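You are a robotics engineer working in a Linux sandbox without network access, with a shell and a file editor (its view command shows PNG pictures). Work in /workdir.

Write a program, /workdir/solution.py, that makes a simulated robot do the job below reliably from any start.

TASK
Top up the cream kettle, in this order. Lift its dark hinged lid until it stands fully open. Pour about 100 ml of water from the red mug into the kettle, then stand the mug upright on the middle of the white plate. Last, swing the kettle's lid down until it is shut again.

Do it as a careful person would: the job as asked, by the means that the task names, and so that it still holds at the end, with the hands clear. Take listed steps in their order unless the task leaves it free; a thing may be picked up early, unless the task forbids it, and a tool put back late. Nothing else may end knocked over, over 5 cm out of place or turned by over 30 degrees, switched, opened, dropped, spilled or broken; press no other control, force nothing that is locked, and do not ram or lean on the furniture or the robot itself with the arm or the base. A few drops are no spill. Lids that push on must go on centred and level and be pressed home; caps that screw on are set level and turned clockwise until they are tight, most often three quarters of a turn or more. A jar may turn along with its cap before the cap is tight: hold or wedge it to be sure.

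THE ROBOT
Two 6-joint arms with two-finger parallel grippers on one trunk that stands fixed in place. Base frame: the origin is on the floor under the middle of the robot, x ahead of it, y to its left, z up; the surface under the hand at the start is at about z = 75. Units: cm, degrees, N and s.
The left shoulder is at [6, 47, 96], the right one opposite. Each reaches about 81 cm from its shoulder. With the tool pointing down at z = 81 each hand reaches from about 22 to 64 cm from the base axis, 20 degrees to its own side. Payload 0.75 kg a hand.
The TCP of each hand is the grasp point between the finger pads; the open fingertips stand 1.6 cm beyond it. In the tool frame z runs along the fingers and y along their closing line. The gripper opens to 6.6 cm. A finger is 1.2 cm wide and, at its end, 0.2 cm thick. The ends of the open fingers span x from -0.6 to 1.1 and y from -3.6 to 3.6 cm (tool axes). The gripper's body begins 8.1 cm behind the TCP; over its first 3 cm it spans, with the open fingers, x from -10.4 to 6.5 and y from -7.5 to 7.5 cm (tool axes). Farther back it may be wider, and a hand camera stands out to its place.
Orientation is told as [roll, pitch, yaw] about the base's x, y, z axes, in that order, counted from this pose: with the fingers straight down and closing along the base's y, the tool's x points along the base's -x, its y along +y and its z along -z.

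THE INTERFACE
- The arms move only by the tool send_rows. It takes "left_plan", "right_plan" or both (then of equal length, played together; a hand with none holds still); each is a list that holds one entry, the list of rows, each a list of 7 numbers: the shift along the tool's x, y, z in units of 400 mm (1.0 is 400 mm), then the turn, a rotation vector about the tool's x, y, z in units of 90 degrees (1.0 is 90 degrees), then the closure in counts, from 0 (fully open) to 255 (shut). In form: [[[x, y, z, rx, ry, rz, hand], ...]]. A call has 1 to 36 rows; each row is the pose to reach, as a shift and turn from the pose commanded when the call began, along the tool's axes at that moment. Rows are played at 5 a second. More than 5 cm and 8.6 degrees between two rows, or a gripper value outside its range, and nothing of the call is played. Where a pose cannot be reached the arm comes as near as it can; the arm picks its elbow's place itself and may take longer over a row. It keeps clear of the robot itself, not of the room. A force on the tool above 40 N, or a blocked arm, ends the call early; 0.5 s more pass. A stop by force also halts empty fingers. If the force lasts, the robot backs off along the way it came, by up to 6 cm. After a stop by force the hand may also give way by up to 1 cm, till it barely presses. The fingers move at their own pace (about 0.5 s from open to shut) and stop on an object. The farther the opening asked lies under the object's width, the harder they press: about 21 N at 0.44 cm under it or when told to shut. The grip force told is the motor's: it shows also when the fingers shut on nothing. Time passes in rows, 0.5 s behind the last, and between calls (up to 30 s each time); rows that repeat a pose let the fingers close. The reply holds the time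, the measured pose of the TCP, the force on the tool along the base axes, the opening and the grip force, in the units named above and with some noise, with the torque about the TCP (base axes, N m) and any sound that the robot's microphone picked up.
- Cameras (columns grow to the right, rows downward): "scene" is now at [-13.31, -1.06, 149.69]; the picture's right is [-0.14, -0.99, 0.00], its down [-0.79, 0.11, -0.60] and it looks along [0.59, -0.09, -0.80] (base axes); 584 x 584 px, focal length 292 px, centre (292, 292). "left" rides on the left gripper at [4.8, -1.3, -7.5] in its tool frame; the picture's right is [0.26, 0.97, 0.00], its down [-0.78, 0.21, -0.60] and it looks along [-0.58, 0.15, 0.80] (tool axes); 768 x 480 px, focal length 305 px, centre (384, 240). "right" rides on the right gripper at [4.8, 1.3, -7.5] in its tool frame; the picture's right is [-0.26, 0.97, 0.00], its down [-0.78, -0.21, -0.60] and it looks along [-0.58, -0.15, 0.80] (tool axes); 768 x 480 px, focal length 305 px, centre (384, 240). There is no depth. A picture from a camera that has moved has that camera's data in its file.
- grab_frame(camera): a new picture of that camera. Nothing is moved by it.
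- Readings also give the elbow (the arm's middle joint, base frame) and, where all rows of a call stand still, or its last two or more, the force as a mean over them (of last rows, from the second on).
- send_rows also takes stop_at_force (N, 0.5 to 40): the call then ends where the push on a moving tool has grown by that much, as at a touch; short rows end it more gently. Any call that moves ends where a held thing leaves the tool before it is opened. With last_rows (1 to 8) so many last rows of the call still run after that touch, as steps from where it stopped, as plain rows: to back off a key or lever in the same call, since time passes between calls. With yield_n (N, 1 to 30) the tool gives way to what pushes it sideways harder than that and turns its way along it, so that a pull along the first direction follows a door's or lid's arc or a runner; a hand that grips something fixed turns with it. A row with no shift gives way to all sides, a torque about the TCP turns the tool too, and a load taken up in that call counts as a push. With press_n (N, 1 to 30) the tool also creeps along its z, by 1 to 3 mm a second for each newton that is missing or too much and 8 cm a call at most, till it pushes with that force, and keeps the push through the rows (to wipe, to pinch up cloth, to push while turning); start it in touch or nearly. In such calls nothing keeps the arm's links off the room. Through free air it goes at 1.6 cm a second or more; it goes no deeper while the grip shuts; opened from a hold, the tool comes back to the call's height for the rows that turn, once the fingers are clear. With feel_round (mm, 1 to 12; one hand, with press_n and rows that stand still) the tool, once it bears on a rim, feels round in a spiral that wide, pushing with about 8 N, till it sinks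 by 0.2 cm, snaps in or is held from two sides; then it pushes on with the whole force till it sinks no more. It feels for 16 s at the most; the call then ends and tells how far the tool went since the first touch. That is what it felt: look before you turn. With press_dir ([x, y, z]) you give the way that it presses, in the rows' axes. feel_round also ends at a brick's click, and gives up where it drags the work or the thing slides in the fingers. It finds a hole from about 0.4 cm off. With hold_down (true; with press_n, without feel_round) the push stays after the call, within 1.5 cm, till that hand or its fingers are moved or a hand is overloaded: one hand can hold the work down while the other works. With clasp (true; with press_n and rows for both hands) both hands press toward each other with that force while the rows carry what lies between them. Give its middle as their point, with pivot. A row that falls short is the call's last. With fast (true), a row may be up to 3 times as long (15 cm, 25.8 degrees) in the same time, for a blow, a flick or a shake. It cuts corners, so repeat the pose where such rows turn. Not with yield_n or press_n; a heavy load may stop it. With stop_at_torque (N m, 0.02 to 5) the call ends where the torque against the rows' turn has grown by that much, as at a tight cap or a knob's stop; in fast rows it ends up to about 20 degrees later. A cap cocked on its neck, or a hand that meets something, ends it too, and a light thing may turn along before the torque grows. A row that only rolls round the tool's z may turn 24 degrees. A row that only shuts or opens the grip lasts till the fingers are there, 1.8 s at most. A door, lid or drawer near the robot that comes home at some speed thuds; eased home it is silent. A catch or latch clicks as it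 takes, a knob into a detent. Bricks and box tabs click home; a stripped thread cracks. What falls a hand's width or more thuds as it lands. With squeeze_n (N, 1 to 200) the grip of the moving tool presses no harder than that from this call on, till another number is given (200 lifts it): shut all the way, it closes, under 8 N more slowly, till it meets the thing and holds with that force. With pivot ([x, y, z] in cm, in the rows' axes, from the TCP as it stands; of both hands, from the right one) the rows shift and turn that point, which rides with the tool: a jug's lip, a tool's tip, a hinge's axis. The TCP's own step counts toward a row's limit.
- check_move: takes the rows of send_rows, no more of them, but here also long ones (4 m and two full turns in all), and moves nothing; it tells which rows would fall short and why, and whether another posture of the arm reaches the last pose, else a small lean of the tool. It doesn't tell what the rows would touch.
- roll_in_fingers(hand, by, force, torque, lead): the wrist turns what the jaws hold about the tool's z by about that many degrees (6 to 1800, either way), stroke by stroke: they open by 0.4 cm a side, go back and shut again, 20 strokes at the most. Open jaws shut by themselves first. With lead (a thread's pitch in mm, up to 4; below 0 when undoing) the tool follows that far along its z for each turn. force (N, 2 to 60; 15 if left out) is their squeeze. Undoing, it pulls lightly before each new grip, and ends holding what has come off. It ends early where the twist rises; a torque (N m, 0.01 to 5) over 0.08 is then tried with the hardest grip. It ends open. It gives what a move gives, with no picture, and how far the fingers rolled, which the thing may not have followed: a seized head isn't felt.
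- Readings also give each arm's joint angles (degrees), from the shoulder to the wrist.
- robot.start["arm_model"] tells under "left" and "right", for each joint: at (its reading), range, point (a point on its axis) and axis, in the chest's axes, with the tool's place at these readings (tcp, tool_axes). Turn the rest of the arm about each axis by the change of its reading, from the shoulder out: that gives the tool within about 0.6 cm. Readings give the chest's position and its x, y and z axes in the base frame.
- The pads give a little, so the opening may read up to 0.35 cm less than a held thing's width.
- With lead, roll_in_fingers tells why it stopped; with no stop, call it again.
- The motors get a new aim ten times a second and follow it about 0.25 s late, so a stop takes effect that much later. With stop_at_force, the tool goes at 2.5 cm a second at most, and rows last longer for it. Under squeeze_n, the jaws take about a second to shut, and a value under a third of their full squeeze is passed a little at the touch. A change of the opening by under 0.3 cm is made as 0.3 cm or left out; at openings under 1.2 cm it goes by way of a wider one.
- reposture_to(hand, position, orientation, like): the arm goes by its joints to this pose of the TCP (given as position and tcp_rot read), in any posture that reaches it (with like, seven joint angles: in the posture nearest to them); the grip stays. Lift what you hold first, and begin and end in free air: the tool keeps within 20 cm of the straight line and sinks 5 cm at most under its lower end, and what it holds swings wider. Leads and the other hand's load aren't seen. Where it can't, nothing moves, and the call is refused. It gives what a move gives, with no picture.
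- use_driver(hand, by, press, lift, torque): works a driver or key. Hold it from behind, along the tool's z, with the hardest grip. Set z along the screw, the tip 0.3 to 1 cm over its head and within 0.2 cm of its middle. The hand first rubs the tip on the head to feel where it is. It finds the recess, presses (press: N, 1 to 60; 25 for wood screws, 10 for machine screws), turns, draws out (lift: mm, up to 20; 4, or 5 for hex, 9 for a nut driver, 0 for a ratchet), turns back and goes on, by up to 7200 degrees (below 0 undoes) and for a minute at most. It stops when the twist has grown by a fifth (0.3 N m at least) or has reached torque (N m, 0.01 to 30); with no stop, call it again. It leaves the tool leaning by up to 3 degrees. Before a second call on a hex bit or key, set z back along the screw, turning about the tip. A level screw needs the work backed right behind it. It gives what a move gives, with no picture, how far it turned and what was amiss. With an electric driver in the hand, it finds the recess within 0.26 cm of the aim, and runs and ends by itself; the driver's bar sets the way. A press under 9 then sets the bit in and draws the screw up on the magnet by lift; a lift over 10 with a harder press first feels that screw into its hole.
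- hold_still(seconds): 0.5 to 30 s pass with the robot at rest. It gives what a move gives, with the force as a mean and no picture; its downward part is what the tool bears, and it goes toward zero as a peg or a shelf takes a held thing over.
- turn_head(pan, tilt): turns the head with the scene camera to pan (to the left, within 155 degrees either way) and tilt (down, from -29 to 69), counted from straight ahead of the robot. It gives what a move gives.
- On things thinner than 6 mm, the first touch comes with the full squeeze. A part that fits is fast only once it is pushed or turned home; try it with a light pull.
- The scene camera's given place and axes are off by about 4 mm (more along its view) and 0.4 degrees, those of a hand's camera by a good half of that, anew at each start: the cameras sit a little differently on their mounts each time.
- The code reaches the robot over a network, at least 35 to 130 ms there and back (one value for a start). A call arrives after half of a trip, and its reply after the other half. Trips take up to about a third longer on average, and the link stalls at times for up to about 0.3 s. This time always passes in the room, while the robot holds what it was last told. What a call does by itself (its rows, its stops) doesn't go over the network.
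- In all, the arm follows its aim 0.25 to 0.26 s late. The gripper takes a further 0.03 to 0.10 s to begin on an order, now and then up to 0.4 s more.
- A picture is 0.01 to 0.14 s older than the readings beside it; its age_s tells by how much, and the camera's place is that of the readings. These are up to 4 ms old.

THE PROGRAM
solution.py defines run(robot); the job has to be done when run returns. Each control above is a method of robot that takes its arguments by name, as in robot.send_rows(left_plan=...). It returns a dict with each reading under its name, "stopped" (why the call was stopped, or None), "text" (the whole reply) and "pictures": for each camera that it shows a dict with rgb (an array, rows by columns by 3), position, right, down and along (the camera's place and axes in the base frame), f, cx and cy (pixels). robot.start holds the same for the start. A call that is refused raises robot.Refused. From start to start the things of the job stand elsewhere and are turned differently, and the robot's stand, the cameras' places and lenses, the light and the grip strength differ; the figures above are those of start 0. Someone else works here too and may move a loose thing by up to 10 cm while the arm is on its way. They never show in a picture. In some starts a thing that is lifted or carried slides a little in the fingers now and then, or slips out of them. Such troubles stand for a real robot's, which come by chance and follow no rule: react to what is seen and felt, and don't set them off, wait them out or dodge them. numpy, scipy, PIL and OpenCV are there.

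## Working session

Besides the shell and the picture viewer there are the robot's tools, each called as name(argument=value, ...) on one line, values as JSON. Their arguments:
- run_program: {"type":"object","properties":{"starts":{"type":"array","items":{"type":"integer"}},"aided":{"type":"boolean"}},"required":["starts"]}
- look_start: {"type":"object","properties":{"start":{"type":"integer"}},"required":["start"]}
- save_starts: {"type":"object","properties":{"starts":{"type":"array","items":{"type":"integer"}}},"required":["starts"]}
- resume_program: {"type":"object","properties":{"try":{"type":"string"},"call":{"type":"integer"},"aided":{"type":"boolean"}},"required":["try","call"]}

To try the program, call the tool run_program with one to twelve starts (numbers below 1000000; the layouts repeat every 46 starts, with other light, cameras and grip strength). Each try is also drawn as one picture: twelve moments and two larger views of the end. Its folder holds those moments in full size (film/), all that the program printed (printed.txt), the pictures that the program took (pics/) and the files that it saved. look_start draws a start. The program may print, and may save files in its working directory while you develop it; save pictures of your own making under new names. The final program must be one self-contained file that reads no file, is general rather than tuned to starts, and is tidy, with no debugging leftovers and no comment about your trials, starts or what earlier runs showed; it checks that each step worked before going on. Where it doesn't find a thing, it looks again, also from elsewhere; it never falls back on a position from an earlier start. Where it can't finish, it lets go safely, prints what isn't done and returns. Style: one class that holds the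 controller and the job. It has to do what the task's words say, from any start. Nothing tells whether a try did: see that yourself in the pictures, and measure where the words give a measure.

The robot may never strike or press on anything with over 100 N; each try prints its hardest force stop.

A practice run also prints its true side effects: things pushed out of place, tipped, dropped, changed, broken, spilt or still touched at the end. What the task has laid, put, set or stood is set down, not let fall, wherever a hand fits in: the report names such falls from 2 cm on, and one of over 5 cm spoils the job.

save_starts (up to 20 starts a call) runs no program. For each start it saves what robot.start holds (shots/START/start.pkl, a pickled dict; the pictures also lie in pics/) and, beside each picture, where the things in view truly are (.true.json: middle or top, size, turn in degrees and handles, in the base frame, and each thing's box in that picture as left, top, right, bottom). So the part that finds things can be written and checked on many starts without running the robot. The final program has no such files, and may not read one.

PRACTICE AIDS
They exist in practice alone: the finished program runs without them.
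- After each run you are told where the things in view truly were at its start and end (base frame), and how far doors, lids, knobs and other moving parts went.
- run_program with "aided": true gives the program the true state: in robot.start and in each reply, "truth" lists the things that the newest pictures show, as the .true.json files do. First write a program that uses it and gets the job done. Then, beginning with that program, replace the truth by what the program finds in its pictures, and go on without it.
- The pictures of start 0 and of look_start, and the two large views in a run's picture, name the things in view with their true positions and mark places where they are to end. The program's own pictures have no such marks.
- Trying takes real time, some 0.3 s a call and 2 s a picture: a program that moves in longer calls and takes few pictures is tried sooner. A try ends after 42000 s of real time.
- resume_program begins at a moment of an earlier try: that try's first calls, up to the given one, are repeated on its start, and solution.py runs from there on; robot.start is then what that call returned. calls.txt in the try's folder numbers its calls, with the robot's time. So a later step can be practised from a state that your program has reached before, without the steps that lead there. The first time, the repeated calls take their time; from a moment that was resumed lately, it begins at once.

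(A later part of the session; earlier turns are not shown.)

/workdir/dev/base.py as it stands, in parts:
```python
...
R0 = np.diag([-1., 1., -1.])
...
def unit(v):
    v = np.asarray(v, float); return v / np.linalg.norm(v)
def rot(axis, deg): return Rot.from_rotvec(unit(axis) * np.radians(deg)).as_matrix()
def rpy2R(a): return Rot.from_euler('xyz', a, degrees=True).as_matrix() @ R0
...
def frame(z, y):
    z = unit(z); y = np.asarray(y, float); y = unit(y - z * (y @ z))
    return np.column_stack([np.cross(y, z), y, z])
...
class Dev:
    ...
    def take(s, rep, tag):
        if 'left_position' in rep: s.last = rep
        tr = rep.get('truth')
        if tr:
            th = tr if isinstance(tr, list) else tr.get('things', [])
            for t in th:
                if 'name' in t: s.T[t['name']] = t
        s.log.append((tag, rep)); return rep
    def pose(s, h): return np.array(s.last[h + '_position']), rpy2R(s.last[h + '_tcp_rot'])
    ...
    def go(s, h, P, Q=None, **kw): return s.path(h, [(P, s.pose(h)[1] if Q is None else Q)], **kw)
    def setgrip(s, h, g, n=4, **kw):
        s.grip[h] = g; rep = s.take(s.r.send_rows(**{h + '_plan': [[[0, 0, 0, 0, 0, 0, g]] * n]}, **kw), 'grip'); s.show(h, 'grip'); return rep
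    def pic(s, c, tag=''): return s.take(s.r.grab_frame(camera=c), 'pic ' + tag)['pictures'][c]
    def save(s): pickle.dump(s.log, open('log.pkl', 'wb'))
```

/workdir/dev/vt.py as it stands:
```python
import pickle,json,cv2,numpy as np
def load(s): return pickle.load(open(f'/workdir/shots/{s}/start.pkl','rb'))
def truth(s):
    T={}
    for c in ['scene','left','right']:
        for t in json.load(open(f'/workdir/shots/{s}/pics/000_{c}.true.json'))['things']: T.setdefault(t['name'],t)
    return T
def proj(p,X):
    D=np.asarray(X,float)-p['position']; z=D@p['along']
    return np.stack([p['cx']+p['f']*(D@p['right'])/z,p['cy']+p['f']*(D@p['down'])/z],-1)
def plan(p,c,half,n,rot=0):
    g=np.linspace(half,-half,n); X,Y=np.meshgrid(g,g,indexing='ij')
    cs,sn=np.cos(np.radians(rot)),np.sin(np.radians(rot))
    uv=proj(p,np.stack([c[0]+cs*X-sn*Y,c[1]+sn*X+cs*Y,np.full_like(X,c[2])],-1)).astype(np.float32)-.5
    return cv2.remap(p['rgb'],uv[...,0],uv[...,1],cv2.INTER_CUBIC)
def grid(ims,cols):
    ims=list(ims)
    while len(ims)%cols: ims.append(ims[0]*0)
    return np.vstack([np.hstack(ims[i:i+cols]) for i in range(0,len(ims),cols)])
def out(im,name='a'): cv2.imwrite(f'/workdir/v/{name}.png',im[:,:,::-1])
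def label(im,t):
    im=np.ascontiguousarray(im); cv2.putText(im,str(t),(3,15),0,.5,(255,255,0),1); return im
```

View /workdir/v/a.png

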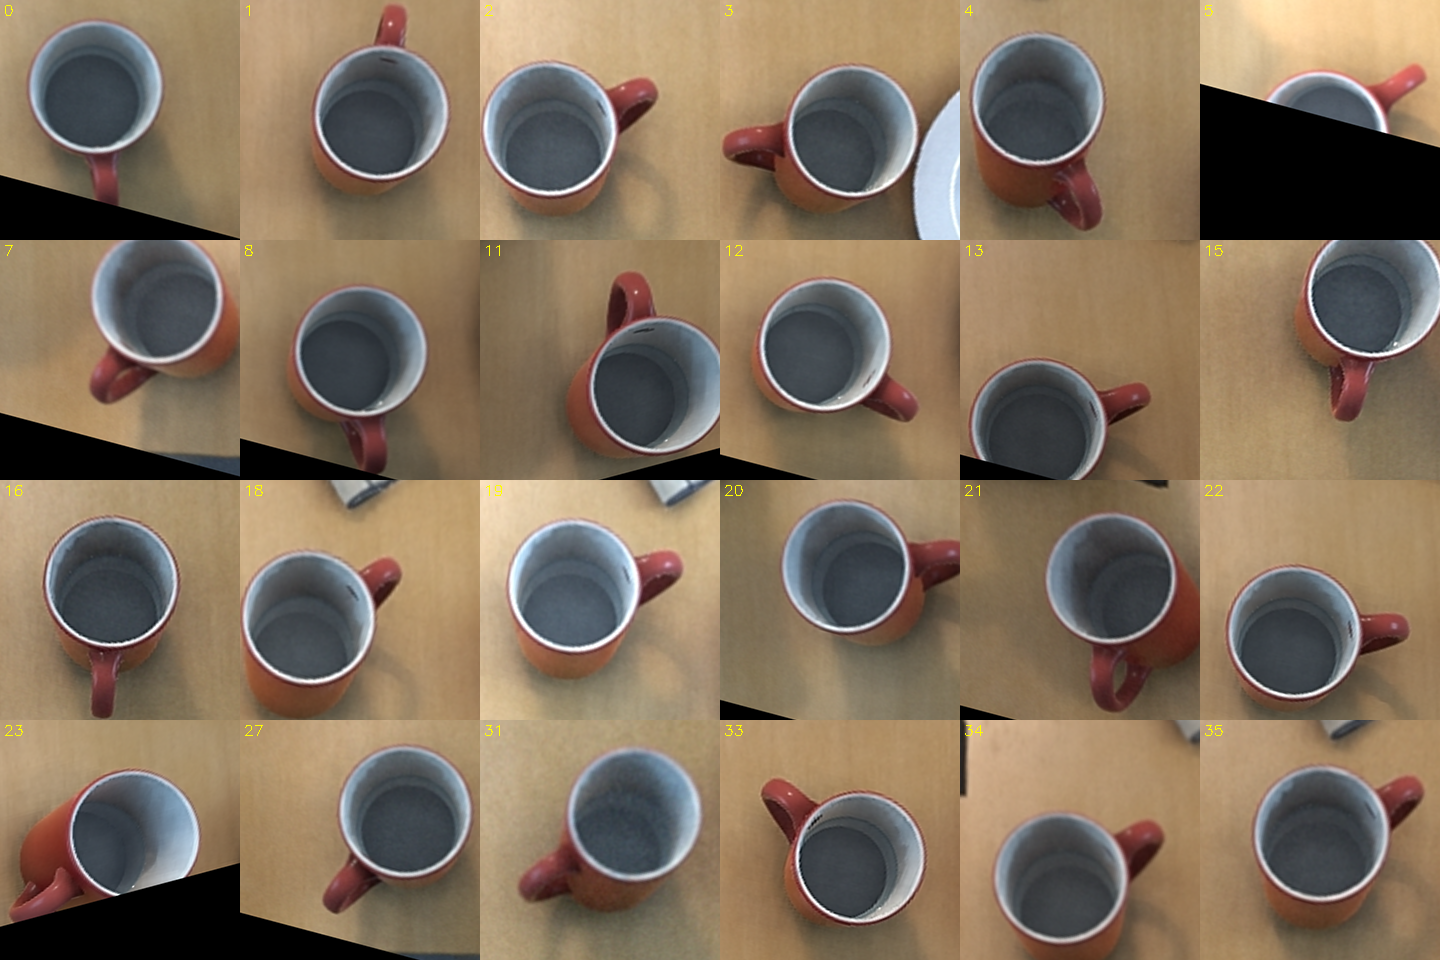

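```bash
cd /workdir && cat > dev/kin.py <<'E'
SG = {'left': -1., 'right': 1.}
SH = {'left': np.array([6., 47., 96.]), 'right': np.array([6., -47., 96.])}
L1, L2, L3, OFF = 30.585, 30.0, 19.98, 11.24
EY = np.array([0., 1., 0.])
def fk(h, q):
    s = SG[h]; A = rot(Z, s * q[0]); F = A @ rot(EY, q[1] + q[2])
    R = F @ rot(Z, s * q[3]) @ rot(EY, q[4]) @ rot(Z, s * q[5])
    return SH[h] + A @ rot(EY, q[1] + OFF) @ Z * L1 + F[:, 2] * L2 + R[:, 2] * L3, R
def wrap(a): return (a + 180) % 360 - 180
def ik(h, p, R, flip=1):
    s = SG[h]; w = p - R[:, 2] * L3 - SH[h]; D = np.linalg.norm(w)
    if D > L1 + L2: return None
    a = np.degrees(np.arctan2(w[1], w[0])); t = np.degrees(np.arccos(w[2] / D))
    u = t - np.degrees(np.arccos((L1**2 + D * D - L2**2) / (2 * L1 * D))); f = t + np.degrees(np.arccos((L2**2 + D * D - L1**2) / (2 * L2 * D)))
    M = (rot(Z, a) @ rot(EY, f)).T @ R
    e = np.degrees([np.arctan2(flip * M[1, 2], flip * M[0, 2]), flip * np.arccos(np.clip(M[2, 2], -1, 1)), np.arctan2(flip * M[2, 1], -flip * M[2, 0])])
    return np.array([s * a, u - OFF, f - u + OFF, s * e[0], e[1], s * e[2]])
def qof(rep, h): return np.array(rep[h + '_joint angles'])[[0, 1, 3, 4, 5, 6]]
E
cat > dev/e2.py <<'E'
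def run(robot):
    d = Dev(robot); np.set_printoptions(precision=2, suppress=True, linewidth=200)
    cmd = {h: d.pose(h) for h in SG}; data = []
    def jm(qs, n=None):
        plan = {}
        n = n or int(np.ceil(max(np.abs(qs[h] - ik(h, *cmd[h])).max() for h in qs) / 2.5))
        for h, q in qs.items():
            p0, Q0 = cmd[h]; q0 = ik(h, p0, Q0); rows = []
            for i in range(1, n + 1):
                P, Q = fk(h, q0 + (q - q0) * i / n)
                rows.append(list(map(float, [*(Q0.T @ (P - p0) / 40), *(Rot.from_matrix(Q0.T @ Q).as_rotvec() / (np.pi / 2)), 0])))
            cmd[h] = (P, Q); plan[h + '_plan'] = [rows]
        rep = d.take(robot.send_rows(**plan), 'jm')
        data.append((qs, {k: v for k, v in rep.items() if k != 'truth'}))
    try:
        q = {h: ik(h, *cmd[h]) for h in SG}
        q = {h: np.array([20, 15, 70, 0, 90, 20.]) for h in SG}; jm(q)
        jm(q, 5); jm(q, 15)
        for j in range(6):
            for dq in [5, 1, -.5, -.5, -1, -1, -1, -1, -5, 5]:
                q = {h: q[h] + np.eye(6)[j] * dq for h in SG}; jm(q, 3)
        rng = np.random.default_rng(0)
        for i in range(25):
            while True:
                t = np.array([20, 20, 55, 0, 70, 0.]) + rng.uniform(-1, 1, 6) * [15, 30, 30, 30, 30, 40]
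                if fk('left', t)[0][2] > 108 and fk('left', t)[0][1] > 15: break
            q = {h: t for h in SG}; jm(q, 36)
    finally:
        pickle.dump(data, open('data.pkl', 'wb'))
E
cat dev/base.py dev/kin.py dev/e2.py > solution.py; cat dev/base.py dev/kin.py > dev/lib.py; cd dev; python3 -c "
from lib import *
from vt import *
for s in [0,2,6,14]:
  d=load(s)
  for h in SG:
    m=d['arm_model'][h];q=np.array(m['at'])[[0,1,3,4,5,6]]
    p,R=fk(h,q);print(np.round(p-[0,0,96]-m['tcp'],2),np.abs(R.T-m['tool_axes']).max(),np.round(ik(h,p,R)-q,3),q)
"
```

```text
[-0.01 -0.   -0.01] 0.0008415179654473748 [ 0.  0. -0.  0.  0.  0.] [ 59.58  11.05  57.81   0.12 111.8   59.42]
[-0.01  0.   -0.02] 0.0008535142253099925 [ 0. -0.  0. -0.  0.  0.] [ 60.48  25.45  35.63   0.12 119.67  60.43]
[-0.    0.01 -0.  ] 0.0009114221054016373 [ 0.  0.  0.  0. -0.  0.] [-47.22 -14.06  88.83  -0.2  106.76 -47.2 ]
[-0.01  0.   -0.01] 0.0007526060125628931 [-0. -0. -0.  0.  0. -0.] [ 60.64  27.72  31.67   0.15 121.35  60.58]
[-0.  0. -0.] 0.0009041570089529459 [ 0.  0. -0. -0.  0.  0.] [-62.79 -13.91  88.57  -0.15 106.89 -62.83]
[-0.   -0.   -0.01] 0.0008819942214652824 [0. 0. 0. 0. 0. 0.] [ 7.0000e-02 -1.9320e+01  9.0900e+01 -9.0000e-02  1.0884e+02  1.4000e-01]
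[-0.01 -0.   -0.01] 0.0008208744371571634 [ 0. -0.  0.  0. -0.  0.] [ 4.8810e+01 -3.2200e+00  6.9360e+01 -1.0000e-02  1.1437e+02  4.8760e+01]
[-0.  0. -0.] 0.0007608389726896734 [ 0. -0.  0.  0.  0.  0.] [-4.0000e-02 -1.9300e+01  9.0950e+01 -6.0000e-02  1.0881e+02 -2.4000e-01]
```

run_program(starts=[0,1], aided=true)

```text
start 0: the program ran to its end; ended at 274 s after 88 calls; force stops 0; side effects: none; picture: runs/004_start0/film.png
truly, at the start (base frame, cm): kettle lid middle [41.9, 14.1, 94.9], turned to -0.0 degrees (shut 0.0, open 82.0); mug middle [26.6, -8.6, 79.7], turned -177.0 degrees; kettle middle [43.5, 16.4, 84.8], turned 57.0 degrees; side plate middle [30.5, -35.9, 76.1], turned 103.0 degrees
truly, at the end (base frame, cm): kettle lid middle [41.9, 14.1, 94.9], turned to -0.0 degrees (shut 0.0, open 82.0); mug middle [26.6, -8.6, 79.7], turned -177.0 degrees; kettle middle [43.5, 16.4, 84.8], turned 57.0 degrees; side plate middle [30.5, -35.9, 76.1], turned 103.0 degrees
truly, parts that move: kettle lid turns from 0 (shut) to 82 (open) degrees: -0 at the start, -0 to -0 on the way, -0 at the end

start 1: the program ran to its end; ended at 280 s after 88 calls; force stops 0; side effects: none; picture: runs/004_start1/film.png
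truly, at the start (base frame, cm): kettle lid middle [44.7, 11.1, 94.9], turned to -0.0 degrees (shut 0.0, open 82.0); mug middle [33.0, -14.5, 79.7], turned -7.0 degrees; kettle middle [47.1, 9.6, 84.8], turned -31.0 degrees; side plate middle [33.6, -40.1, 76.1], turned -79.0 degrees; kettle switch middle [44.3, 0.1, 77.2], turned to -0.0 degrees (shut 0.0, open 14.0)
truly, at the end (base frame, cm): kettle lid middle [44.7, 11.1, 94.9], turned to -0.0 degrees (shut 0.0, open 82.0); mug middle [33.0, -14.5, 79.7], turned -7.0 degrees; kettle middle [47.1, 9.6, 84.8], turned -31.0 degrees; side plate middle [33.6, -40.1, 76.1], turned -79.0 degrees
truly, parts that move: kettle lid turns from 0 (shut) to 82 (open) degrees: -0 at the start, -0 to -0 on the way, -0 at the end; kettle switch turns from 0 (shut) to 14 (open) degrees: -0 at the start, -0 to -0 on the way, -0 at the end; dial turns from 0 (shut) to 355 (open) degrees: 0 at the start, 0 to 0 on the way, 0 at the end
```

```bash
cd /workdir/dev; cat >> kin.py <<'E'
def jac(h, q):
    p, R = fk(h, q); J = np.zeros((6, 6))
    for j in range(6):
        p2, R2 = fk(h, q + np.eye(6)[j] * .01)
        J[:, j] = np.r_[(p2 - p) / 100, Rot.from_matrix(R2 @ R.T).as_rotvec()] / np.radians(.01)
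    return J
def tau(rep, h): return jac(h, qof(rep, h)).T @ np.r_[rep[h + '_force'], rep[h + '_moment']]
E
cat base.py kin.py > lib.py; python3 -c "
from lib import *
import matplotlib; matplotlib.use('Agg'); import matplotlib.pyplot as plt
fig,ax=plt.subplots(6,2,figsize=(16,13),width_ratios=[3,1])
for s in [0,1]:
  D=pickle.load(open(f'../runs/004_start{s}/data.pkl','rb'))
  for h in SG:
    E=np.array([qof(r,h)-q[h] for q,r in D]);T=np.array([tau(r,h) for q,r in D])
    for j in range(6): ax[j,0].plot(E[:,j],'.-');ax[j,0].grid(True);ax[j,1].plot(E[:,j],T[:,j],'.');ax[j,1].grid(True)
plt.tight_layout();plt.savefig('../v/a.png',dpi=80)
"
```

```text
Traceback (most recent call last):
  File "<string>", line 3, in <module>
    import matplotlib; matplotlib.use('Agg'); import matplotlib.pyplot as plt
    ^^^^^^^^^^^^^^^^^
ModuleNotFoundError: No module named 'matplotlib'
```

```bash
cd /workdir/dev; python3 -c "
from lib import *
np.set_printoptions(precision=2, suppress=True, linewidth=200)
for s in [0,1]:
  D=pickle.load(open(f'../runs/004_start{s}/data.pkl','rb'))
  for h in SG:
    E=np.array([qof(r,h)-q[h] for q,r in D]);T=np.array([tau(r,h) for q,r in D]);Q=np.array([q[h] for q,r in D])
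    print(s,h,E[0],E[1],E[2])
    for j in range(6):
      A=np.c_[E[:,j],np.ones(len(E))];c=np.linalg.lstsq(A,T[:,j],rcond=None)[0]
      sg=np.sign(np.diff(Q[:,j]))[62:];e=E[63:,j]
      print(j,E[3+10*j:13+10*j,j],'k',c,'res',np.std(A@c-T[:,j]).round(3),'| +',e[sg>0].mean().round(2),e[sg>0].std().round(2),'-',e[sg<0].mean().round(2),e[sg<0].std().round(2))
"
```

```text
0 left [-0.3 -0.4 -0.1  0.7  0.3 -0.3] [-0.4 -0.4 -0.1  0.7  0.2 -0.4] [-0.4 -0.4 -0.1  0.7  0.2 -0.4]
0 [-0.4 -0.3 -0.2 -0.2 -0.3 -0.4 -0.4 -0.2 -0.1 -0.6] k [0.2  0.16] res 0.579 | + -0.81 0.37 - -0.62 0.32
1 [-0.6 -0.3  0.2  0.7  1.7  1.5  1.9  1.6  1.6 -0.6] k [0.08 0.2 ] res 1.65 | + -0.87 0.13 - 1.29 0.39
2 [ 0.2 -0.2  0.3  0.4  0.6  0.5  0.9  0.7  0.6  0.1] k [ 3.27 -0.57] res 3.081 | + 0.02 0.51 - 1.0 0.64
3 [0.4 0.2 0.7 1.1 0.8 0.8 0.8 0.8 1.  0.4] k [ 0.16 -0.14] res 0.162 | + 0.67 0.28 - 1.2 0.32
4 [-0.1 -0.5  0.   0.1 -0.1  0.3  0.3  0.3  0.  -0.7] k [-0.92  0.49] res 2.504 | + -0.23 0.25 - 0.3 0.43
5 [-0.7 -0.5 -0.3  0.1  0.3  0.   0.   0.1  0.2 -0.4] k [0.07 0.02] res 0.038 | + -0.36 0.18 - 0.1 0.29
0 right [-0.1  1.8 -0.3  0.8  0.4 -0.2] [-0.1  1.7 -0.2  0.8  0.3 -0.2] [-0.1  1.7 -0.2  0.8  0.3 -0.2]
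0 [-0.8 -0.5 -0.3 -0.3 -0.3 -0.3 -0.2 -0.2 -0.2 -0.6] k [0.19 0.22] res 0.677 | + -1.02 0.47 - -0.73 0.37
1 [-0.8 -0.5  0.   0.5  1.5  2.   1.8  1.5  1.6 -0.8] k [0.18 0.36] res 1.859 | + -0.75 0.24 - 1.18 0.47
2 [-0.1  0.1  0.6  0.4  0.7  0.7  0.6  0.4  0.8 -0.7] k [ 3.49 -1.34] res 3.428 | + 0.26 0.83 - 0.74 0.54
3 [0.5 0.7 0.7 0.8 1.1 1.1 1.1 0.9 1.  0.8] k [ 0.09 -0.06] res 0.189 | + 0.89 0.28 - 1.51 0.4
4 [-0.2 -0.5  0.1 -0.1  0.2  0.1  0.1 -0.1  0.4 -0.7] k [0.26 0.01] res 2.829 | + -0.14 0.28 - 0.22 0.48
5 [-0.4 -0.6 -0.4  0.  -0.3  0.  -0.3 -0.4 -0.2 -0.5] k [0.02 0.01] res 0.035 | + -0.36 0.34 - -0.12 0.31
1 left [-0.3 -0.1 -0.6  0.6  0.6 -0.2] [-0.5 -0.1 -0.6  0.7  0.6 -0.4] [-0.5 -0.1 -0.6  0.7  0.6 -0.4]
0 [-0.5 -0.6 -0.4 -0.3 -0.3 -0.4 -0.3 -0.3 -0.3 -0.4] k [0.07 0.06] res 0.546 | + -0.92 0.39 - -0.72 0.35
1 [-0.5 -0.5  0.   0.5  1.5  1.7  1.5  1.5  1.3 -0.7] k [ 0.23 -0.2 ] res 1.929 | + -0.62 0.38 - 0.89 0.51
2 [ 0.2 -0.4  0.1  0.5  0.7  1.   0.5  1.   0.9 -0.4] k [ 3.24 -1.55] res 2.954 | + 0.32 0.56 - 1.23 0.95
3 [0.5 0.3 0.8 1.2 0.9 0.8 0.9 0.9 1.1 0.4] k [ 0.09 -0.05] res 0.197 | + 0.82 0.41 - 1.4 0.37
4 [-0.1 -0.4  0.2  0.1  0.1  0.4  0.3  0.5  0.4 -0.2] k [-0.3   0.11] res 2.327 | + -0.09 0.22 - -0.05 0.44
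5 [-0.7 -0.2 -0.1  0.1  0.1  0.   0.   0.2  0.1 -0.3] k [0.05 0.02] res 0.034 | + -0.28 0.31 - -0.09 0.27
1 right [-0.4  1.7 -0.2  0.6  0.2 -0.5] [-0.5  1.7 -0.2  0.6  0.1 -0.6] [-0.5  1.7 -0.2  0.6  0.1 -0.6]
0 [-0.6 -0.4 -0.1 -0.2 -0.4 -0.3 -0.1 -0.1 -0.4 -0.6] k [0.16 0.16] res 0.644 | + -0.78 0.34 - -0.63 0.34
1 [-0.2 -0.5  0.1  0.6  1.6  2.1  1.9  1.6  1.9 -0.5] k [0.11 0.59] res 1.883 | + -0.6 0.37 - 1.3 0.5
2 [-0.6  0.   0.5  0.2  0.7  0.9  1.2  0.9  1.4 -0.1] k [ 4.08 -0.54] res 3.045 | + -0.27 0.57 - 0.84 0.66
3 [0.4 0.5 0.9 0.9 0.8 0.9 1.  1.  1.  0.4] k [ 0.2  -0.15] res 0.187 | + 0.67 0.28 - 1.24 0.29
4 [-0.6 -0.3  0.1  0.2  0.4  0.3  0.3  0.2  0.5 -0.3] k [-0.28  0.18] res 2.644 | + -0.03 0.22 - 0.4 0.55
5 [-0.8 -0.7 -0.2 -0.1 -0.1 -0.1 -0.3  0.2  0.2 -0.8] k [0.04 0.02] res 0.043 | + -0.21 0.29 - -0.03 0.27
```

```bash
cd /workdir/dev; cat > z3.py <<'E'
from lib import *
from scipy.optimize import least_squares
np.set_printoptions(precision=2, suppress=True, linewidth=200)
for s in [0,1]:
  D=pickle.load(open(f'../runs/004_start{s}/data.pkl','rb'))
  for h in SG:
    Q=np.array([q[h] for q,r in D]);M=np.array([ik(h,np.array(r[h+'_position']),rpy2R(r[h+'_tcp_rot'])) for q,r in D])
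    sg=np.sign(np.diff(Q,axis=0))[62:];big=np.abs(np.diff(Q,axis=0))[62:]>3
    def cmd(x):
        E=Rot.from_rotvec(np.radians(x[3:6])).as_matrix();c=np.array([26,0,115.])
        return np.array([ik(h,c+E@(fk(h,q)[0]-c)+x[:3],E@fk(h,q)[1]) for q in Q])
    def f(x): return (((cmd(x)-M)[63:]-sg*x[6:])*big).ravel()
    r=least_squares(f,np.zeros(12),loss='soft_l1',f_scale=.1);print(s,h,r.x,r.fun.reshape(-1,6).std(0))
    if s==0 and h=='left':
        e=cmd(r.x)-M
        for i in range(63,88):
            J=jac(h,M[i]);F=np.array(D[i][1][h+'_force']);Mo=np.array(D[i][1][h+'_moment'])
            print(Q[i].round(0),e[i],J[:3].T@F,)
        for j in range(6): print(e[3+10*j:13+10*j,j], np.array([(jac(h,M[i])[:3].T@D[i][1][h+'_force'])[j] for i in range(3+10*j,13+10*j)]))
E
python3 z3.py
```

```text
0 left [ 0.15  0.12  0.17 -0.44  0.66  0.15 -0.01  1.02  0.36  0.24  0.41  0.22] [0.2  0.35 0.51 0.31 0.23 0.22]
[ 24.   6.  27. -29.  89.  33.] [ 0.15 -0.74 -0.24 -0.54 -0.23  0.18] [ 0.54  2.28  0.51  0.39 -0.97  0.  ]
[ 31.  -8.  69. -19.  92.   3.] [-0.2  -0.84  0.32  0.26  0.18 -0.6 ] [ 0.52  0.05 -4.31 -0.4  -3.71 -0.  ]
[ 14.  15.  27. -23.  80.  12.] [ 0.02  0.81 -0.4  -0.62 -0.41  0.31] [-0.99  2.92  4.87  0.12  4.95  0.  ]
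[ 26.  13.  33.  13.  72. -15.] [ 0.04 -1.02  1.03  0.39 -0.63 -0.24] [-0.82  0.37 -0.44 -0.27 -0.82  0.  ]
[23. 10. 48. 23. 54. 10.] [-0.05 -1.33  0.3  -0.01 -0.52  0.35] [ 0.75  1.79 -0.62  0.23 -1.3  -0.  ]
[ 15.  -1.  52.  18.  54. -36.] [ 0.04 -1.1   0.39  0.24 -0.36 -0.67] [-0.73  3.13  1.43 -0.38 -0.04  0.  ]
[17.  2. 30.  5. 58. 14.] [ 0.29  1.36 -1.26 -0.18  0.45 -0.03] [-0.5   1.77  3.08 -0.27  2.71 -0.  ]
[ 32.   4.  32. -13.  75.   4.] [-0.61  1.1  -0.87  0.67  0.29 -0.54] [-0.65  3.75  5.83  0.06  5.03  0.  ]
[29. 24. 42. -5. 89. 10.] [-0.27  1.03 -0.58  0.29  0.53  0.  ] [ 0.22 -2.77 -2.44 -0.01 -1.07  0.  ]
[ 34.  12.  58.   6.  91. -28.] [-0.06 -1.46  0.69  0.37 -0.09 -0.26] [-0.43 -0.35 -4.51  0.02 -4.05  0.  ]
[17. 45. 28. 19. 65. 26.] [-0.27  0.22 -0.26  0.33 -0.24 -0.03] [ 0.02 -2.69 -3.15  0.34 -2.47  0.  ]
[ 5. 12. 30.  9. 56. 16.] [ 0.27 -1.89  1.69 -0.61 -0.99 -0.69] [-0.85 -2.36 -5.19 -0.06 -5.26  0.  ]
[ 33.  -2.  77. -26.  63.  -6.] [-0.21 -1.03  0.22  0.    0.06 -0.21] [ 1.11  0.69 -3.99 -0.27 -3.42  0.  ]
[ 31.   5.  33.  10.  83. -27.] [-0.22  1.11 -0.87  0.23  0.5   0.  ] [1.19 4.24 6.57 0.14 5.6  0.  ]
[21. -5. 84.  4. 40. 22.] [-0.26 -0.96  0.18 -0.08 -0.06  0.16] [-0.   -0.55 -5.16  0.13 -3.26  0.  ]
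[ 34.  25.  44. -19.  80. -24.] [-0.04  0.98 -1.    0.13  0.45 -0.22] [-2.05  3.41  6.9   0.12  5.64  0.  ]
[10. 13. 29. 14. 45. -8.] [ 0.09 -1.81  1.27 -0.08 -1.07  0.14] [0.8  3.91 2.96 0.02 1.53 0.  ]
[  7.  -6.  77.   8.  70. -27.] [ 0.38 -0.88  0.12 -0.69  0.4   0.23] [-0.82  0.26 -4.32 -0.05 -3.51  0.  ]
[25.  9. 68. -2. 70. 23.] [ 0.09  1.13 -1.14 -0.25  0.53  0.43] [-0.69  1.68  5.68 -0.2   3.96  0.  ]
[ 8. 25. 37. 18. 69. 39.] [ 0.02  0.73 -0.76 -0.09  0.05  0.35] [2.15 2.39 5.68 0.08 5.34 0.  ]
[ 16.  15.  57. -23.  64. -40.] [ 0.24 -1.27 -0.05 -0.5   0.02 -0.13] [ 1.35 -1.25 -6.13 -0.39 -5.06  0.  ]
[ 22.  -4.  48. -26.  69.  -6.] [ 0.09 -0.22 -0.77 -0.1   0.36  0.01] [ 0.48 -1.39 -4.52 -0.41 -3.93  0.  ]
[18. 25. 32. 26. 81. 26.] [-0.28  0.94 -0.57  0.57  0.26  0.12] [ 1.7   1.92  3.96 -0.02  4.02  0.  ]
[ 28.  16.  60. -22.  84. -18.] [-0.04 -1.4   0.24 -0.27  0.26 -0.5 ] [ 1.34 -0.77 -5.15 -0.3  -4.42  0.  ]
[ 26.  10.  36.  10.  62. -14.] [-0.19 -1.01 -0.14  0.03 -0.46  0.22] [-0.44 -2.2  -5.36  0.13 -5.02  0.  ]
[ 0.01 -0.09 -0.17 -0.22 -0.1   0.04 -0.07 -0.26 -0.28  0.18] [-0.08 -0.59  0.05  0.5   0.38  0.21 -0.02  0.27  0.31 -0.43]
[ 0.79  0.55  0.01 -0.52 -1.51 -1.36 -1.78 -1.45 -1.46  0.77] [-1.52 -0.31  1.58  0.66  2.55 -1.07  2.62 -0.9   3.26  0.49]
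[ 0.11  0.52  0.07 -0.05 -0.22 -0.17 -0.56 -0.3  -0.11  0.27] [-2.96 -1.78  4.31  5.09  5.52  5.54  4.53  1.03  5.7  -3.03]
[ 0.29  0.5  -0.   -0.41 -0.11 -0.16 -0.08 -0.14 -0.32  0.3 ] [ 0.03 -0.35  0.    0.06  0.28 -0.05 -0.02 -0.05 -0.29 -0.12]
[ 0.12  0.48  0.   -0.26  0.05 -0.37 -0.28 -0.26  0.07  0.61] [ 1.06 -0.18  2.64  0.77 -1.4   1.32  1.64  2.22 -0.45 -1.27]
[ 0.35  0.15  0.05 -0.32 -0.54 -0.24 -0.27 -0.33 -0.45  0.18] [ 0.  0. -0.  0.  0.  0.  0.  0.  0.  0.]
0 right [ 0.19 -0.17  0.31  0.59  0.48 -0.15 -0.02  0.88  0.21  0.21  0.31  0.15] [0.19 0.4  0.41 0.33 0.35 0.32]
1 left [ 0.29  0.06  0.29 -0.69  0.3   0.17 -0.02  0.84  0.26  0.32  0.07  0.12] [0.18 0.31 0.6  0.35 0.35 0.25]
1 right [ 0.19 -0.12  0.21  0.46  0.39 -0.08 -0.07  0.98  0.42  0.26  0.18  0.08] [0.16 0.42 0.55 0.27 0.38 0.2 ]
```

```bash
cd /workdir/dev; cat > dev2.py <<'E'
class Dev2(Dev):
    def __init__(s, robot):
        super().__init__(robot); s.lag = {'left': 0., 'right': 0.}
    def take(s, rep, tag):
        if 'left_position' in rep: s.last = rep
        for t in rep.get('truth') or []:
            if t['name'] == 'mug' and t['size'][1] != 7.8: continue
            s.T[t['name']] = t
        s.log.append((tag, rep)); return rep
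    def show(s, h, tag=''):
        l = s.last; T = s.T
        extra = {k: v for k, v in l.items() if not k.startswith(('left_', 'right_', 'chest', 'head', 'left j', 'right j')) and k not in ('text', 'truth', 'pictures', 'time_s') and v is not None}
        print(tag, 't', l['time_s'], 'p', l[h + '_position'], 'F', l[h + '_force'], 'w', l[h + '_gripper_width'], l[h + '_grip_force'], 'lid', T['kettle lid']['now'], 'K', T['kettle']['centre'], T['kettle']['tilt'], 'M', T['mug']['centre'], T['mug']['tilt'], extra)
    def path(s, h, poses, step=3., ang=6., hold=0, tag='', **kw):
        p0, Q0 = s.pose(h); pts = []; p, R = p0, Q0
        for P, Q in poses:
            P = np.asarray(P, float)
            rv = Rot.from_matrix(R.T @ Q).as_rotvec()
            n = max(1, int(np.ceil(max(np.linalg.norm(P - p) / step, np.degrees(np.linalg.norm(rv)) / ang))))
            for i in range(1, n + 1): pts.append((p + (P - p) * i / n, R @ Rot.from_rotvec(rv * i / n).as_matrix()))
            p, R = P, Q
        pts += [pts[-1]] * hold
        e = np.eye(6)[1]; q = ik(h, p0, Q0); lag = s.lag[h]; p0, Q0 = fk(h, q + lag * e); out = []
        for P, Q in pts:
            qn = ik(h, P, Q); lag = np.clip(lag + np.clip(6 * (qn[1] - q[1]), -2.2, 2.2), -1.1, 1.1); q = qn
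            out.append(fk(h, q + lag * e))
        pts = out
        while pts:
            ch, pts = pts[:36], pts[36:]
            rows = [[*(Q0.T @ (P - p0) / 40), *(Rot.from_matrix(Q0.T @ Q).as_rotvec() / (np.pi / 2)), s.grip[h]] for P, Q in ch]
            rep = s.take(s.r.send_rows(**{h + '_plan': [[list(map(float, r)) for r in rows]]}, **kw), tag)
            p0, Q0 = ch[-1]
            if rep['stopped']: break
        s.lag[h] = np.clip(q[1] + lag - ik(h, *s.pose(h))[1], -1.1, 1.1)
        s.show(h, tag + ' err ' + str(np.round(s.pose(h)[0] - p, 2))); return rep
    def fine(s, h, P, Q, tol=.25, **kw):
        for i in range(3):
            s.go(h, P, Q, **kw)
            if np.linalg.norm(s.pose(h)[0] - P) < tol: break
E
cat > e3.py <<'E'
def run(robot):
    d = Dev2(robot)
    try:
        L = d.T['kettle lid']; kn = np.array(L['handles'][0]); ax = unit(L['axis']); pv = np.array(L['pivot'])
        d.go('right', [30, -25, 112], R0)
        R = frame(-Z, ax)
        d.fine('left', kn + [0, 0, 4], R); d.pic('left')
        d.setgrip('left', 100)
        d.fine('left', kn + [0, 0, .8], R, step=1); d.pic('left')
        d.setgrip('left', 255, 6); d.pic('left')
        def at(a):
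            Q = rot(ax, a * .45) @ R
            return pv + rot(ax, a) @ (kn - pv) - Q[:, 2] * .8, Q
        now = 0
        for a in [15, 30, 45, 60, 72, 82]:
            d.path('left', [at(x) for x in np.linspace(now, a, 8)[1:]], step=1); d.pic('left')
            d.setgrip('left', 100, 6); d.setgrip('left', 100, 10)
            now = d.T['kettle lid']['now']
            d.fine('left', *at(now), step=1)
            d.setgrip('left', 255, 6)
        d.setgrip('left', 100, 6); d.pic('scene')
        p, Q = d.pose('left')
        d.go('left', p - Q[:, 2] * 3 + [0, 0, 8]); d.pic('left')
        d.go('left', kn + [0, 0, 14], R); d.pic('left'); d.pic('scene')
    finally:
        d.save()
E
cat base.py kin.py dev2.py > lib.py; cat lib.py e3.py > ../solution.py
```

```text
(no output)
```

run_program(starts=[0], aided=true)

```text
start 0: the program ran to its end; ended at 84 s after 56 calls; force stops 0; side effects: none; picture: runs/005_start0/film.png
truly, at the start (base frame, cm): kettle lid middle [41.9, 14.1, 94.9], turned to -0.0 degrees (shut 0.0, open 82.0); mug middle [26.6, -8.6, 79.7], turned -177.0 degrees; kettle middle [43.5, 16.4, 84.8], turned 57.0 degrees; side plate middle [30.5, -35.9, 76.1], turned 103.0 degrees
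truly, at the end (base frame, cm): kettle lid middle [44.5, 18.3, 100.6], turned to 81.8 degrees (shut 0.0, open 82.0); mug middle [26.6, -8.6, 79.7], turned -177.0 degrees; kettle middle [43.4, 16.4, 84.8], turned 58.0 degrees; side plate middle [30.5, -35.9, 76.1], turned 103.0 degrees; kettle switch middle [52.9, 13.3, 77.2], turned to 0.0 degrees (shut 0.0, open 14.0); lid middle [52.0, 37.0, 85.3], turned -80.0 degrees; choc spread jar middle [52.0, 37.0, 80.5], turned -80.0 degrees; mug middle [68.9, 11.3, 79.8], turned -20.0 degrees
truly, parts that move: kettle lid turns from 0 (shut) to 82 (open) degrees: -0 at the start, -0 to 81.9 on the way, 81.8 at the end; kettle switch turns from 0 (shut) to 14 (open) degrees: -0 at the start, -0 to -0 on the way, 0 at the end; kitchen scale tare button slides from 0 (shut) to 2 (open) mm: -0 at the start, -0 to -0 on the way, -0 at the end
 5.3, -5.1] w 2.1 21.1 lid 58.4 K [43.4, 16.4, 84.8] 0 M [26.6, -8.6, 79.7] 0 {}
grip t 47.6 p [44.24, 17.7, 102.62] F [-18.6, 8.8, -6.7] w 4.01 0.1 lid 2.9 K [43.4, 16.4, 84.8] 0 M [26.6, -8.6, 79.7] 0 {}
grip t 50.1 p [44.24, 17.7, 102.62] F [-19.1, 8.7, -6.1] w 4.01 0.0 lid 2.9 K [43.4, 16.4, 84.8] 0 M [26.6, -8.6, 79.7] 0 {}
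 err [0.2  0.31 0.11] t 52.3 p [41.38, 13.13, 98.48] F [-13.7, 12.8, -4.7] w 4.01 0.1 lid 2.9 K [43.4, 16.4, 84.8] 0 M [26.6, -8.6, 79.7] 0 {}
 err [0.04 0.02 0.12] t 53.1 p [41.22, 12.84, 98.49] F [-8.9, 9.7, -5.2] w 4.01 0.1 lid 2.9 K [43.4, 16.4, 84.8] 0 M [26.6, -8.6, 79.7] 0 {}
grip t 55.0 p [41.2, 12.81, 98.49] F [0.7, 1.6, 2.5] w 2.29 20.9 lid 2.8 K [43.4, 16.4, 84.8] 0 M [26.6, -8.6, 79.7] 0 {}
 err [-0.12 -0.22 -0.04] t 58.4 p [45.18, 19.02, 103.34] F [-20.8, 6.8, -5.1] w 2.29 21.1 lid 69.0 K [43.4, 16.4, 84.8] 0 M [26.6, -8.6, 79.7] 0 {}
grip t 60.4 p [45.32, 19.2, 103.18] F [-18.4, 7.3, -6.5] w 3.99 0.0 lid 2.9 K [43.4, 16.4, 84.8] 0 M [26.6, -8.6, 79.7] 0 {}
grip t 63.0 p [45.32, 19.2, 103.18] F [-19.2, 7.2, -6.0] w 3.99 0.0 lid 2.9 K [43.4, 16.4, 84.8] 0 M [26.6, -8.6, 79.7] 0 {}
 err [ 0.    0.04 -0.14] t 65.5 p [41.18, 12.86, 98.23] F [-12.4, 14.0, -4.1] w 3.99 0.0 lid 2.9 K [43.4, 16.4, 84.8] 0 M [26.6, -8.6, 79.7] 0 {}
grip t 67.5 p [41.16, 12.83, 98.24] F [-7.4, 7.3, -0.4] w 2.29 20.5 lid 2.8 K [43.4, 16.4, 84.8] 0 M [26.6, -8.6, 79.7] 0 {}
 err [-0.1  -0.02 -0.19] t 70.8 p [45.97, 20.4, 103.06] F [-16.9, 5.1, -6.1] w 2.29 20.9 lid 81.8 K [43.4, 16.4, 84.8] 0 M [26.6, -8.6, 79.7] 0 {}
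grip t 72.8 p [46.05, 20.51, 103.07] F [-17.3, 4.6, -5.2] w 3.99 0.0 lid 81.9 K [43.4, 16.4, 84.8] 0 M [26.6, -8.6, 79.7] 0 {}
grip t 75.4 p [46.05, 20.51, 103.07] F [-17.4, 4.5, -4.6] w 3.99 0.1 lid 81.9 K [43.4, 16.4, 84.8] 0 M [26.6, -8.6, 79.7] 0 {}
 err [ 0.03  0.1  -0.02] t 76.2 p [46.09, 20.51, 103.23] F [-19.9, 7.8, -5.3] w 3.99 0.0 lid 81.9 K [43.4, 16.4, 84.8] 0 M [26.6, -8.6, 79.7] 0 {}
grip t 78.1 p [46.08, 20.48, 103.22] F [-21.9, 7.2, -0.3] w 2.29 20.9 lid 81.8 K [43.4, 16.4, 84.8] 0 M [26.6, -8.6, 79.7] 0 {}
grip t 80.1 p [46.08, 20.54, 103.18] F [-12.1, 4.6, -3.4] w 3.99 0.1 lid 81.8 K [43.4, 16.4, 84.8] 0 M [26.6, -8.6, 79.7] 0 {}
 err [ 0.13 -0.37 -0.1 ] t 81.7 p [47.19, 21.68, 113.48] F [-17.6, 5.0, -8.4] w 3.99 0.1 lid 81.8 K [43.4, 16.4, 84.8] 0 M [26.6, -8.6, 79.7] 0 {}
 err [ 0.39 -0.31 -1.3 ] t 83.9 p [41.49, 12.39, 109.9] F [-2.0, 1.5, 0.0] w 3.99 0.0 lid 81.8 K [43.4, 16.4, 84.8] 0 M [26.6, -8.6, 79.7] 0 {}
```

```bash
cd /workdir; sed -e 's/K \[.*//' runs/005_start0/printed.txt | head -32; cat > dev/lp.py <<'E'
import sys;from vt import *
# lp.py run cols scale idx...
L=pickle.load(open(f'/workdir/runs/{sys.argv[1]}/log.pkl','rb'))
P=[(c,p) for t,r in L[1:] for c,p in r.get('pictures',{}).items()]
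print([(i,c) for i,(c,p) in enumerate(P)])
sc=float(sys.argv[3]);ims=[]
for i in (map(int,sys.argv[4:]) if sys.argv[4:] else range(len(P))):
    im=P[i][1]['rgb']
    if P[i][0]=='scene': im=cv2.resize(im[110:350,60:444],None,fx=2,fy=2,interpolation=cv2.INTER_CUBIC)
    ims.append(label(cv2.resize(im,None,fx=sc,fy=sc,interpolation=cv2.INTER_AREA),i))
out(grid(ims,int(sys.argv[2])))
E
cd dev; python3 lp.py 005_start0 3 0.66
```

```text
 err [0.17 0.24 0.26] t 1.8 p [30.17, -24.76, 112.26] F [11.6, 11.3, 10.1] w 6.59 0.1 lid -0.0 
 err [-0.26  0.24 -0.67] t 4.3 p [40.84, 12.94, 100.53] F [-13.6, 13.4, -6.2] w 6.59 0.2 lid -0.0 
 err [ 0.08 -0.03 -0.38] t 5.1 p [41.18, 12.67, 100.82] F [-0.9, 1.1, -6.4] w 6.59 0.2 lid -0.0 
 err [ 0.21 -0.06 -0.24] t 5.9 p [41.31, 12.64, 100.96] F [1.5, -0.1, -8.3] w 6.59 0.0 lid -0.0 
grip t 7.5 p [41.29, 12.66, 101.11] F [9.2, -8.5, -1.5] w 3.99 0.1 lid -0.0 
 err [ 0.19 -0.06  0.07] t 8.9 p [41.29, 12.64, 98.07] F [17.0, -16.7, 3.5] w 3.99 0.2 lid -0.0 
grip t 10.9 p [41.24, 12.67, 98.1] F [3.5, -2.5, -0.1] w 2.29 21.0 lid 0.1 
 err [-0.06  0.06 -1.37] t 12.9 p [41.55, 13.55, 98.48] F [-3.4, 2.7, -18.2] w 2.29 20.6 lid 0.5 
grip t 14.7 p [41.47, 13.32, 99.6] F [2.9, -4.0, -6.9] w 3.99 0.0 lid 2.9 
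grip t 17.3 p [41.47, 13.32, 99.6] F [2.5, -3.1, -6.8] w 3.99 0.1 lid 2.9 
 err [0.11 0.03 0.51] t 18.2 p [41.29, 12.85, 98.88] F [2.5, -1.4, 6.9] w 3.99 0.1 lid 2.9 
 err [ 0.03 -0.08 -0.08] t 19.1 p [41.21, 12.74, 98.29] F [1.3, 1.1, 3.9] w 3.99 0.0 lid 2.9 
grip t 21.0 p [41.16, 12.72, 98.24] F [-0.1, 0.7, 5.9] w 2.29 20.9 lid 2.7 
 err [-0.12 -0.12 -0.19] t 23.0 p [42.24, 14.55, 101.21] F [1.4, -2.9, -7.0] w 2.29 20.8 lid 29.4 
grip t 25.0 p [42.38, 14.75, 101.25] F [11.4, -10.3, -1.6] w 3.99 0.1 lid 2.9 
grip t 27.6 p [42.38, 14.75, 101.25] F [11.4, -9.6, -0.1] w 3.99 0.1 lid 2.9 
 err [ 0.01  0.15 -0.1 ] t 29.1 p [41.19, 12.97, 98.27] F [4.8, -4.1, 6.1] w 3.99 0.1 lid 2.9 
grip t 31.1 p [41.16, 12.97, 98.06] F [6.6, -5.4, 5.3] w 2.14 21.2 lid 2.9 
 err [-0.01  0.01 -0.43] t 33.2 p [43.3, 16.15, 102.12] F [-2.3, 0.0, -11.7] w 2.12 20.4 lid 45.6 
grip t 35.2 p [43.27, 16.06, 102.46] F [1.1, -0.9, -7.1] w 4.03 0.0 lid 2.9 
grip t 37.8 p [43.27, 16.06, 102.46] F [0.4, -0.9, -8.5] w 4.03 0.1 lid 2.9 
 err [ 0.1  -0.02  0.42] t 39.5 p [41.28, 12.8, 98.79] F [1.7, -1.8, 6.5] w 4.03 0.0 lid 2.9 
 err [ 0.09 -0.02 -0.19] t 40.3 p [41.27, 12.8, 98.18] F [-8.2, 8.7, -2.0] w 4.03 0.0 lid 2.9 
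grip t 42.2 p [41.19, 12.72, 98.13] F [-1.1, 1.4, 4.4] w 2.12 20.9 lid 3.5 
 err [-0.27 -0.37 -0.53] t 45.6 p [44.12, 17.45, 102.7] F [-15.2, 5.3, -5.1] w 2.1 21.1 lid 58.4 
grip t 47.6 p [44.24, 17.7, 102.62] F [-18.6, 8.8, -6.7] w 4.01 0.1 lid 2.9 
grip t 50.1 p [44.24, 17.7, 102.62] F [-19.1, 8.7, -6.1] w 4.01 0.0 lid 2.9 
 err [0.2  0.31 0.11] t 52.3 p [41.38, 13.13, 98.48] F [-13.7, 12.8, -4.7] w 4.01 0.1 lid 2.9 
 err [0.04 0.02 0.12] t 53.1 p [41.22, 12.84, 98.49] F [-8.9, 9.7, -5.2] w 4.01 0.1 lid 2.9 
grip t 55.0 p [41.2, 12.81, 98.49] F [0.7, 1.6, 2.5] w 2.29 20.9 lid 2.8 
 err [-0.12 -0.22 -0.04] t 58.4 p [45.18, 19.02, 103.34] F [-20.8, 6.8, -5.1] w 2.29 21.1 lid 69.0 
grip t 60.4 p [45.32, 19.2, 103.18] F [-18.4, 7.3, -6.5] w 3.99 0.0 lid 2.9 
[(0, 'left'), (1, 'left'), (2, 'left'), (3, 'left'), (4, 'left'), (5, 'left'), (6, 'left'), (7, 'left'), (8, 'left'), (9, 'scene'), (10, 'left'), (11, 'left'), (12, 'scene')]
```

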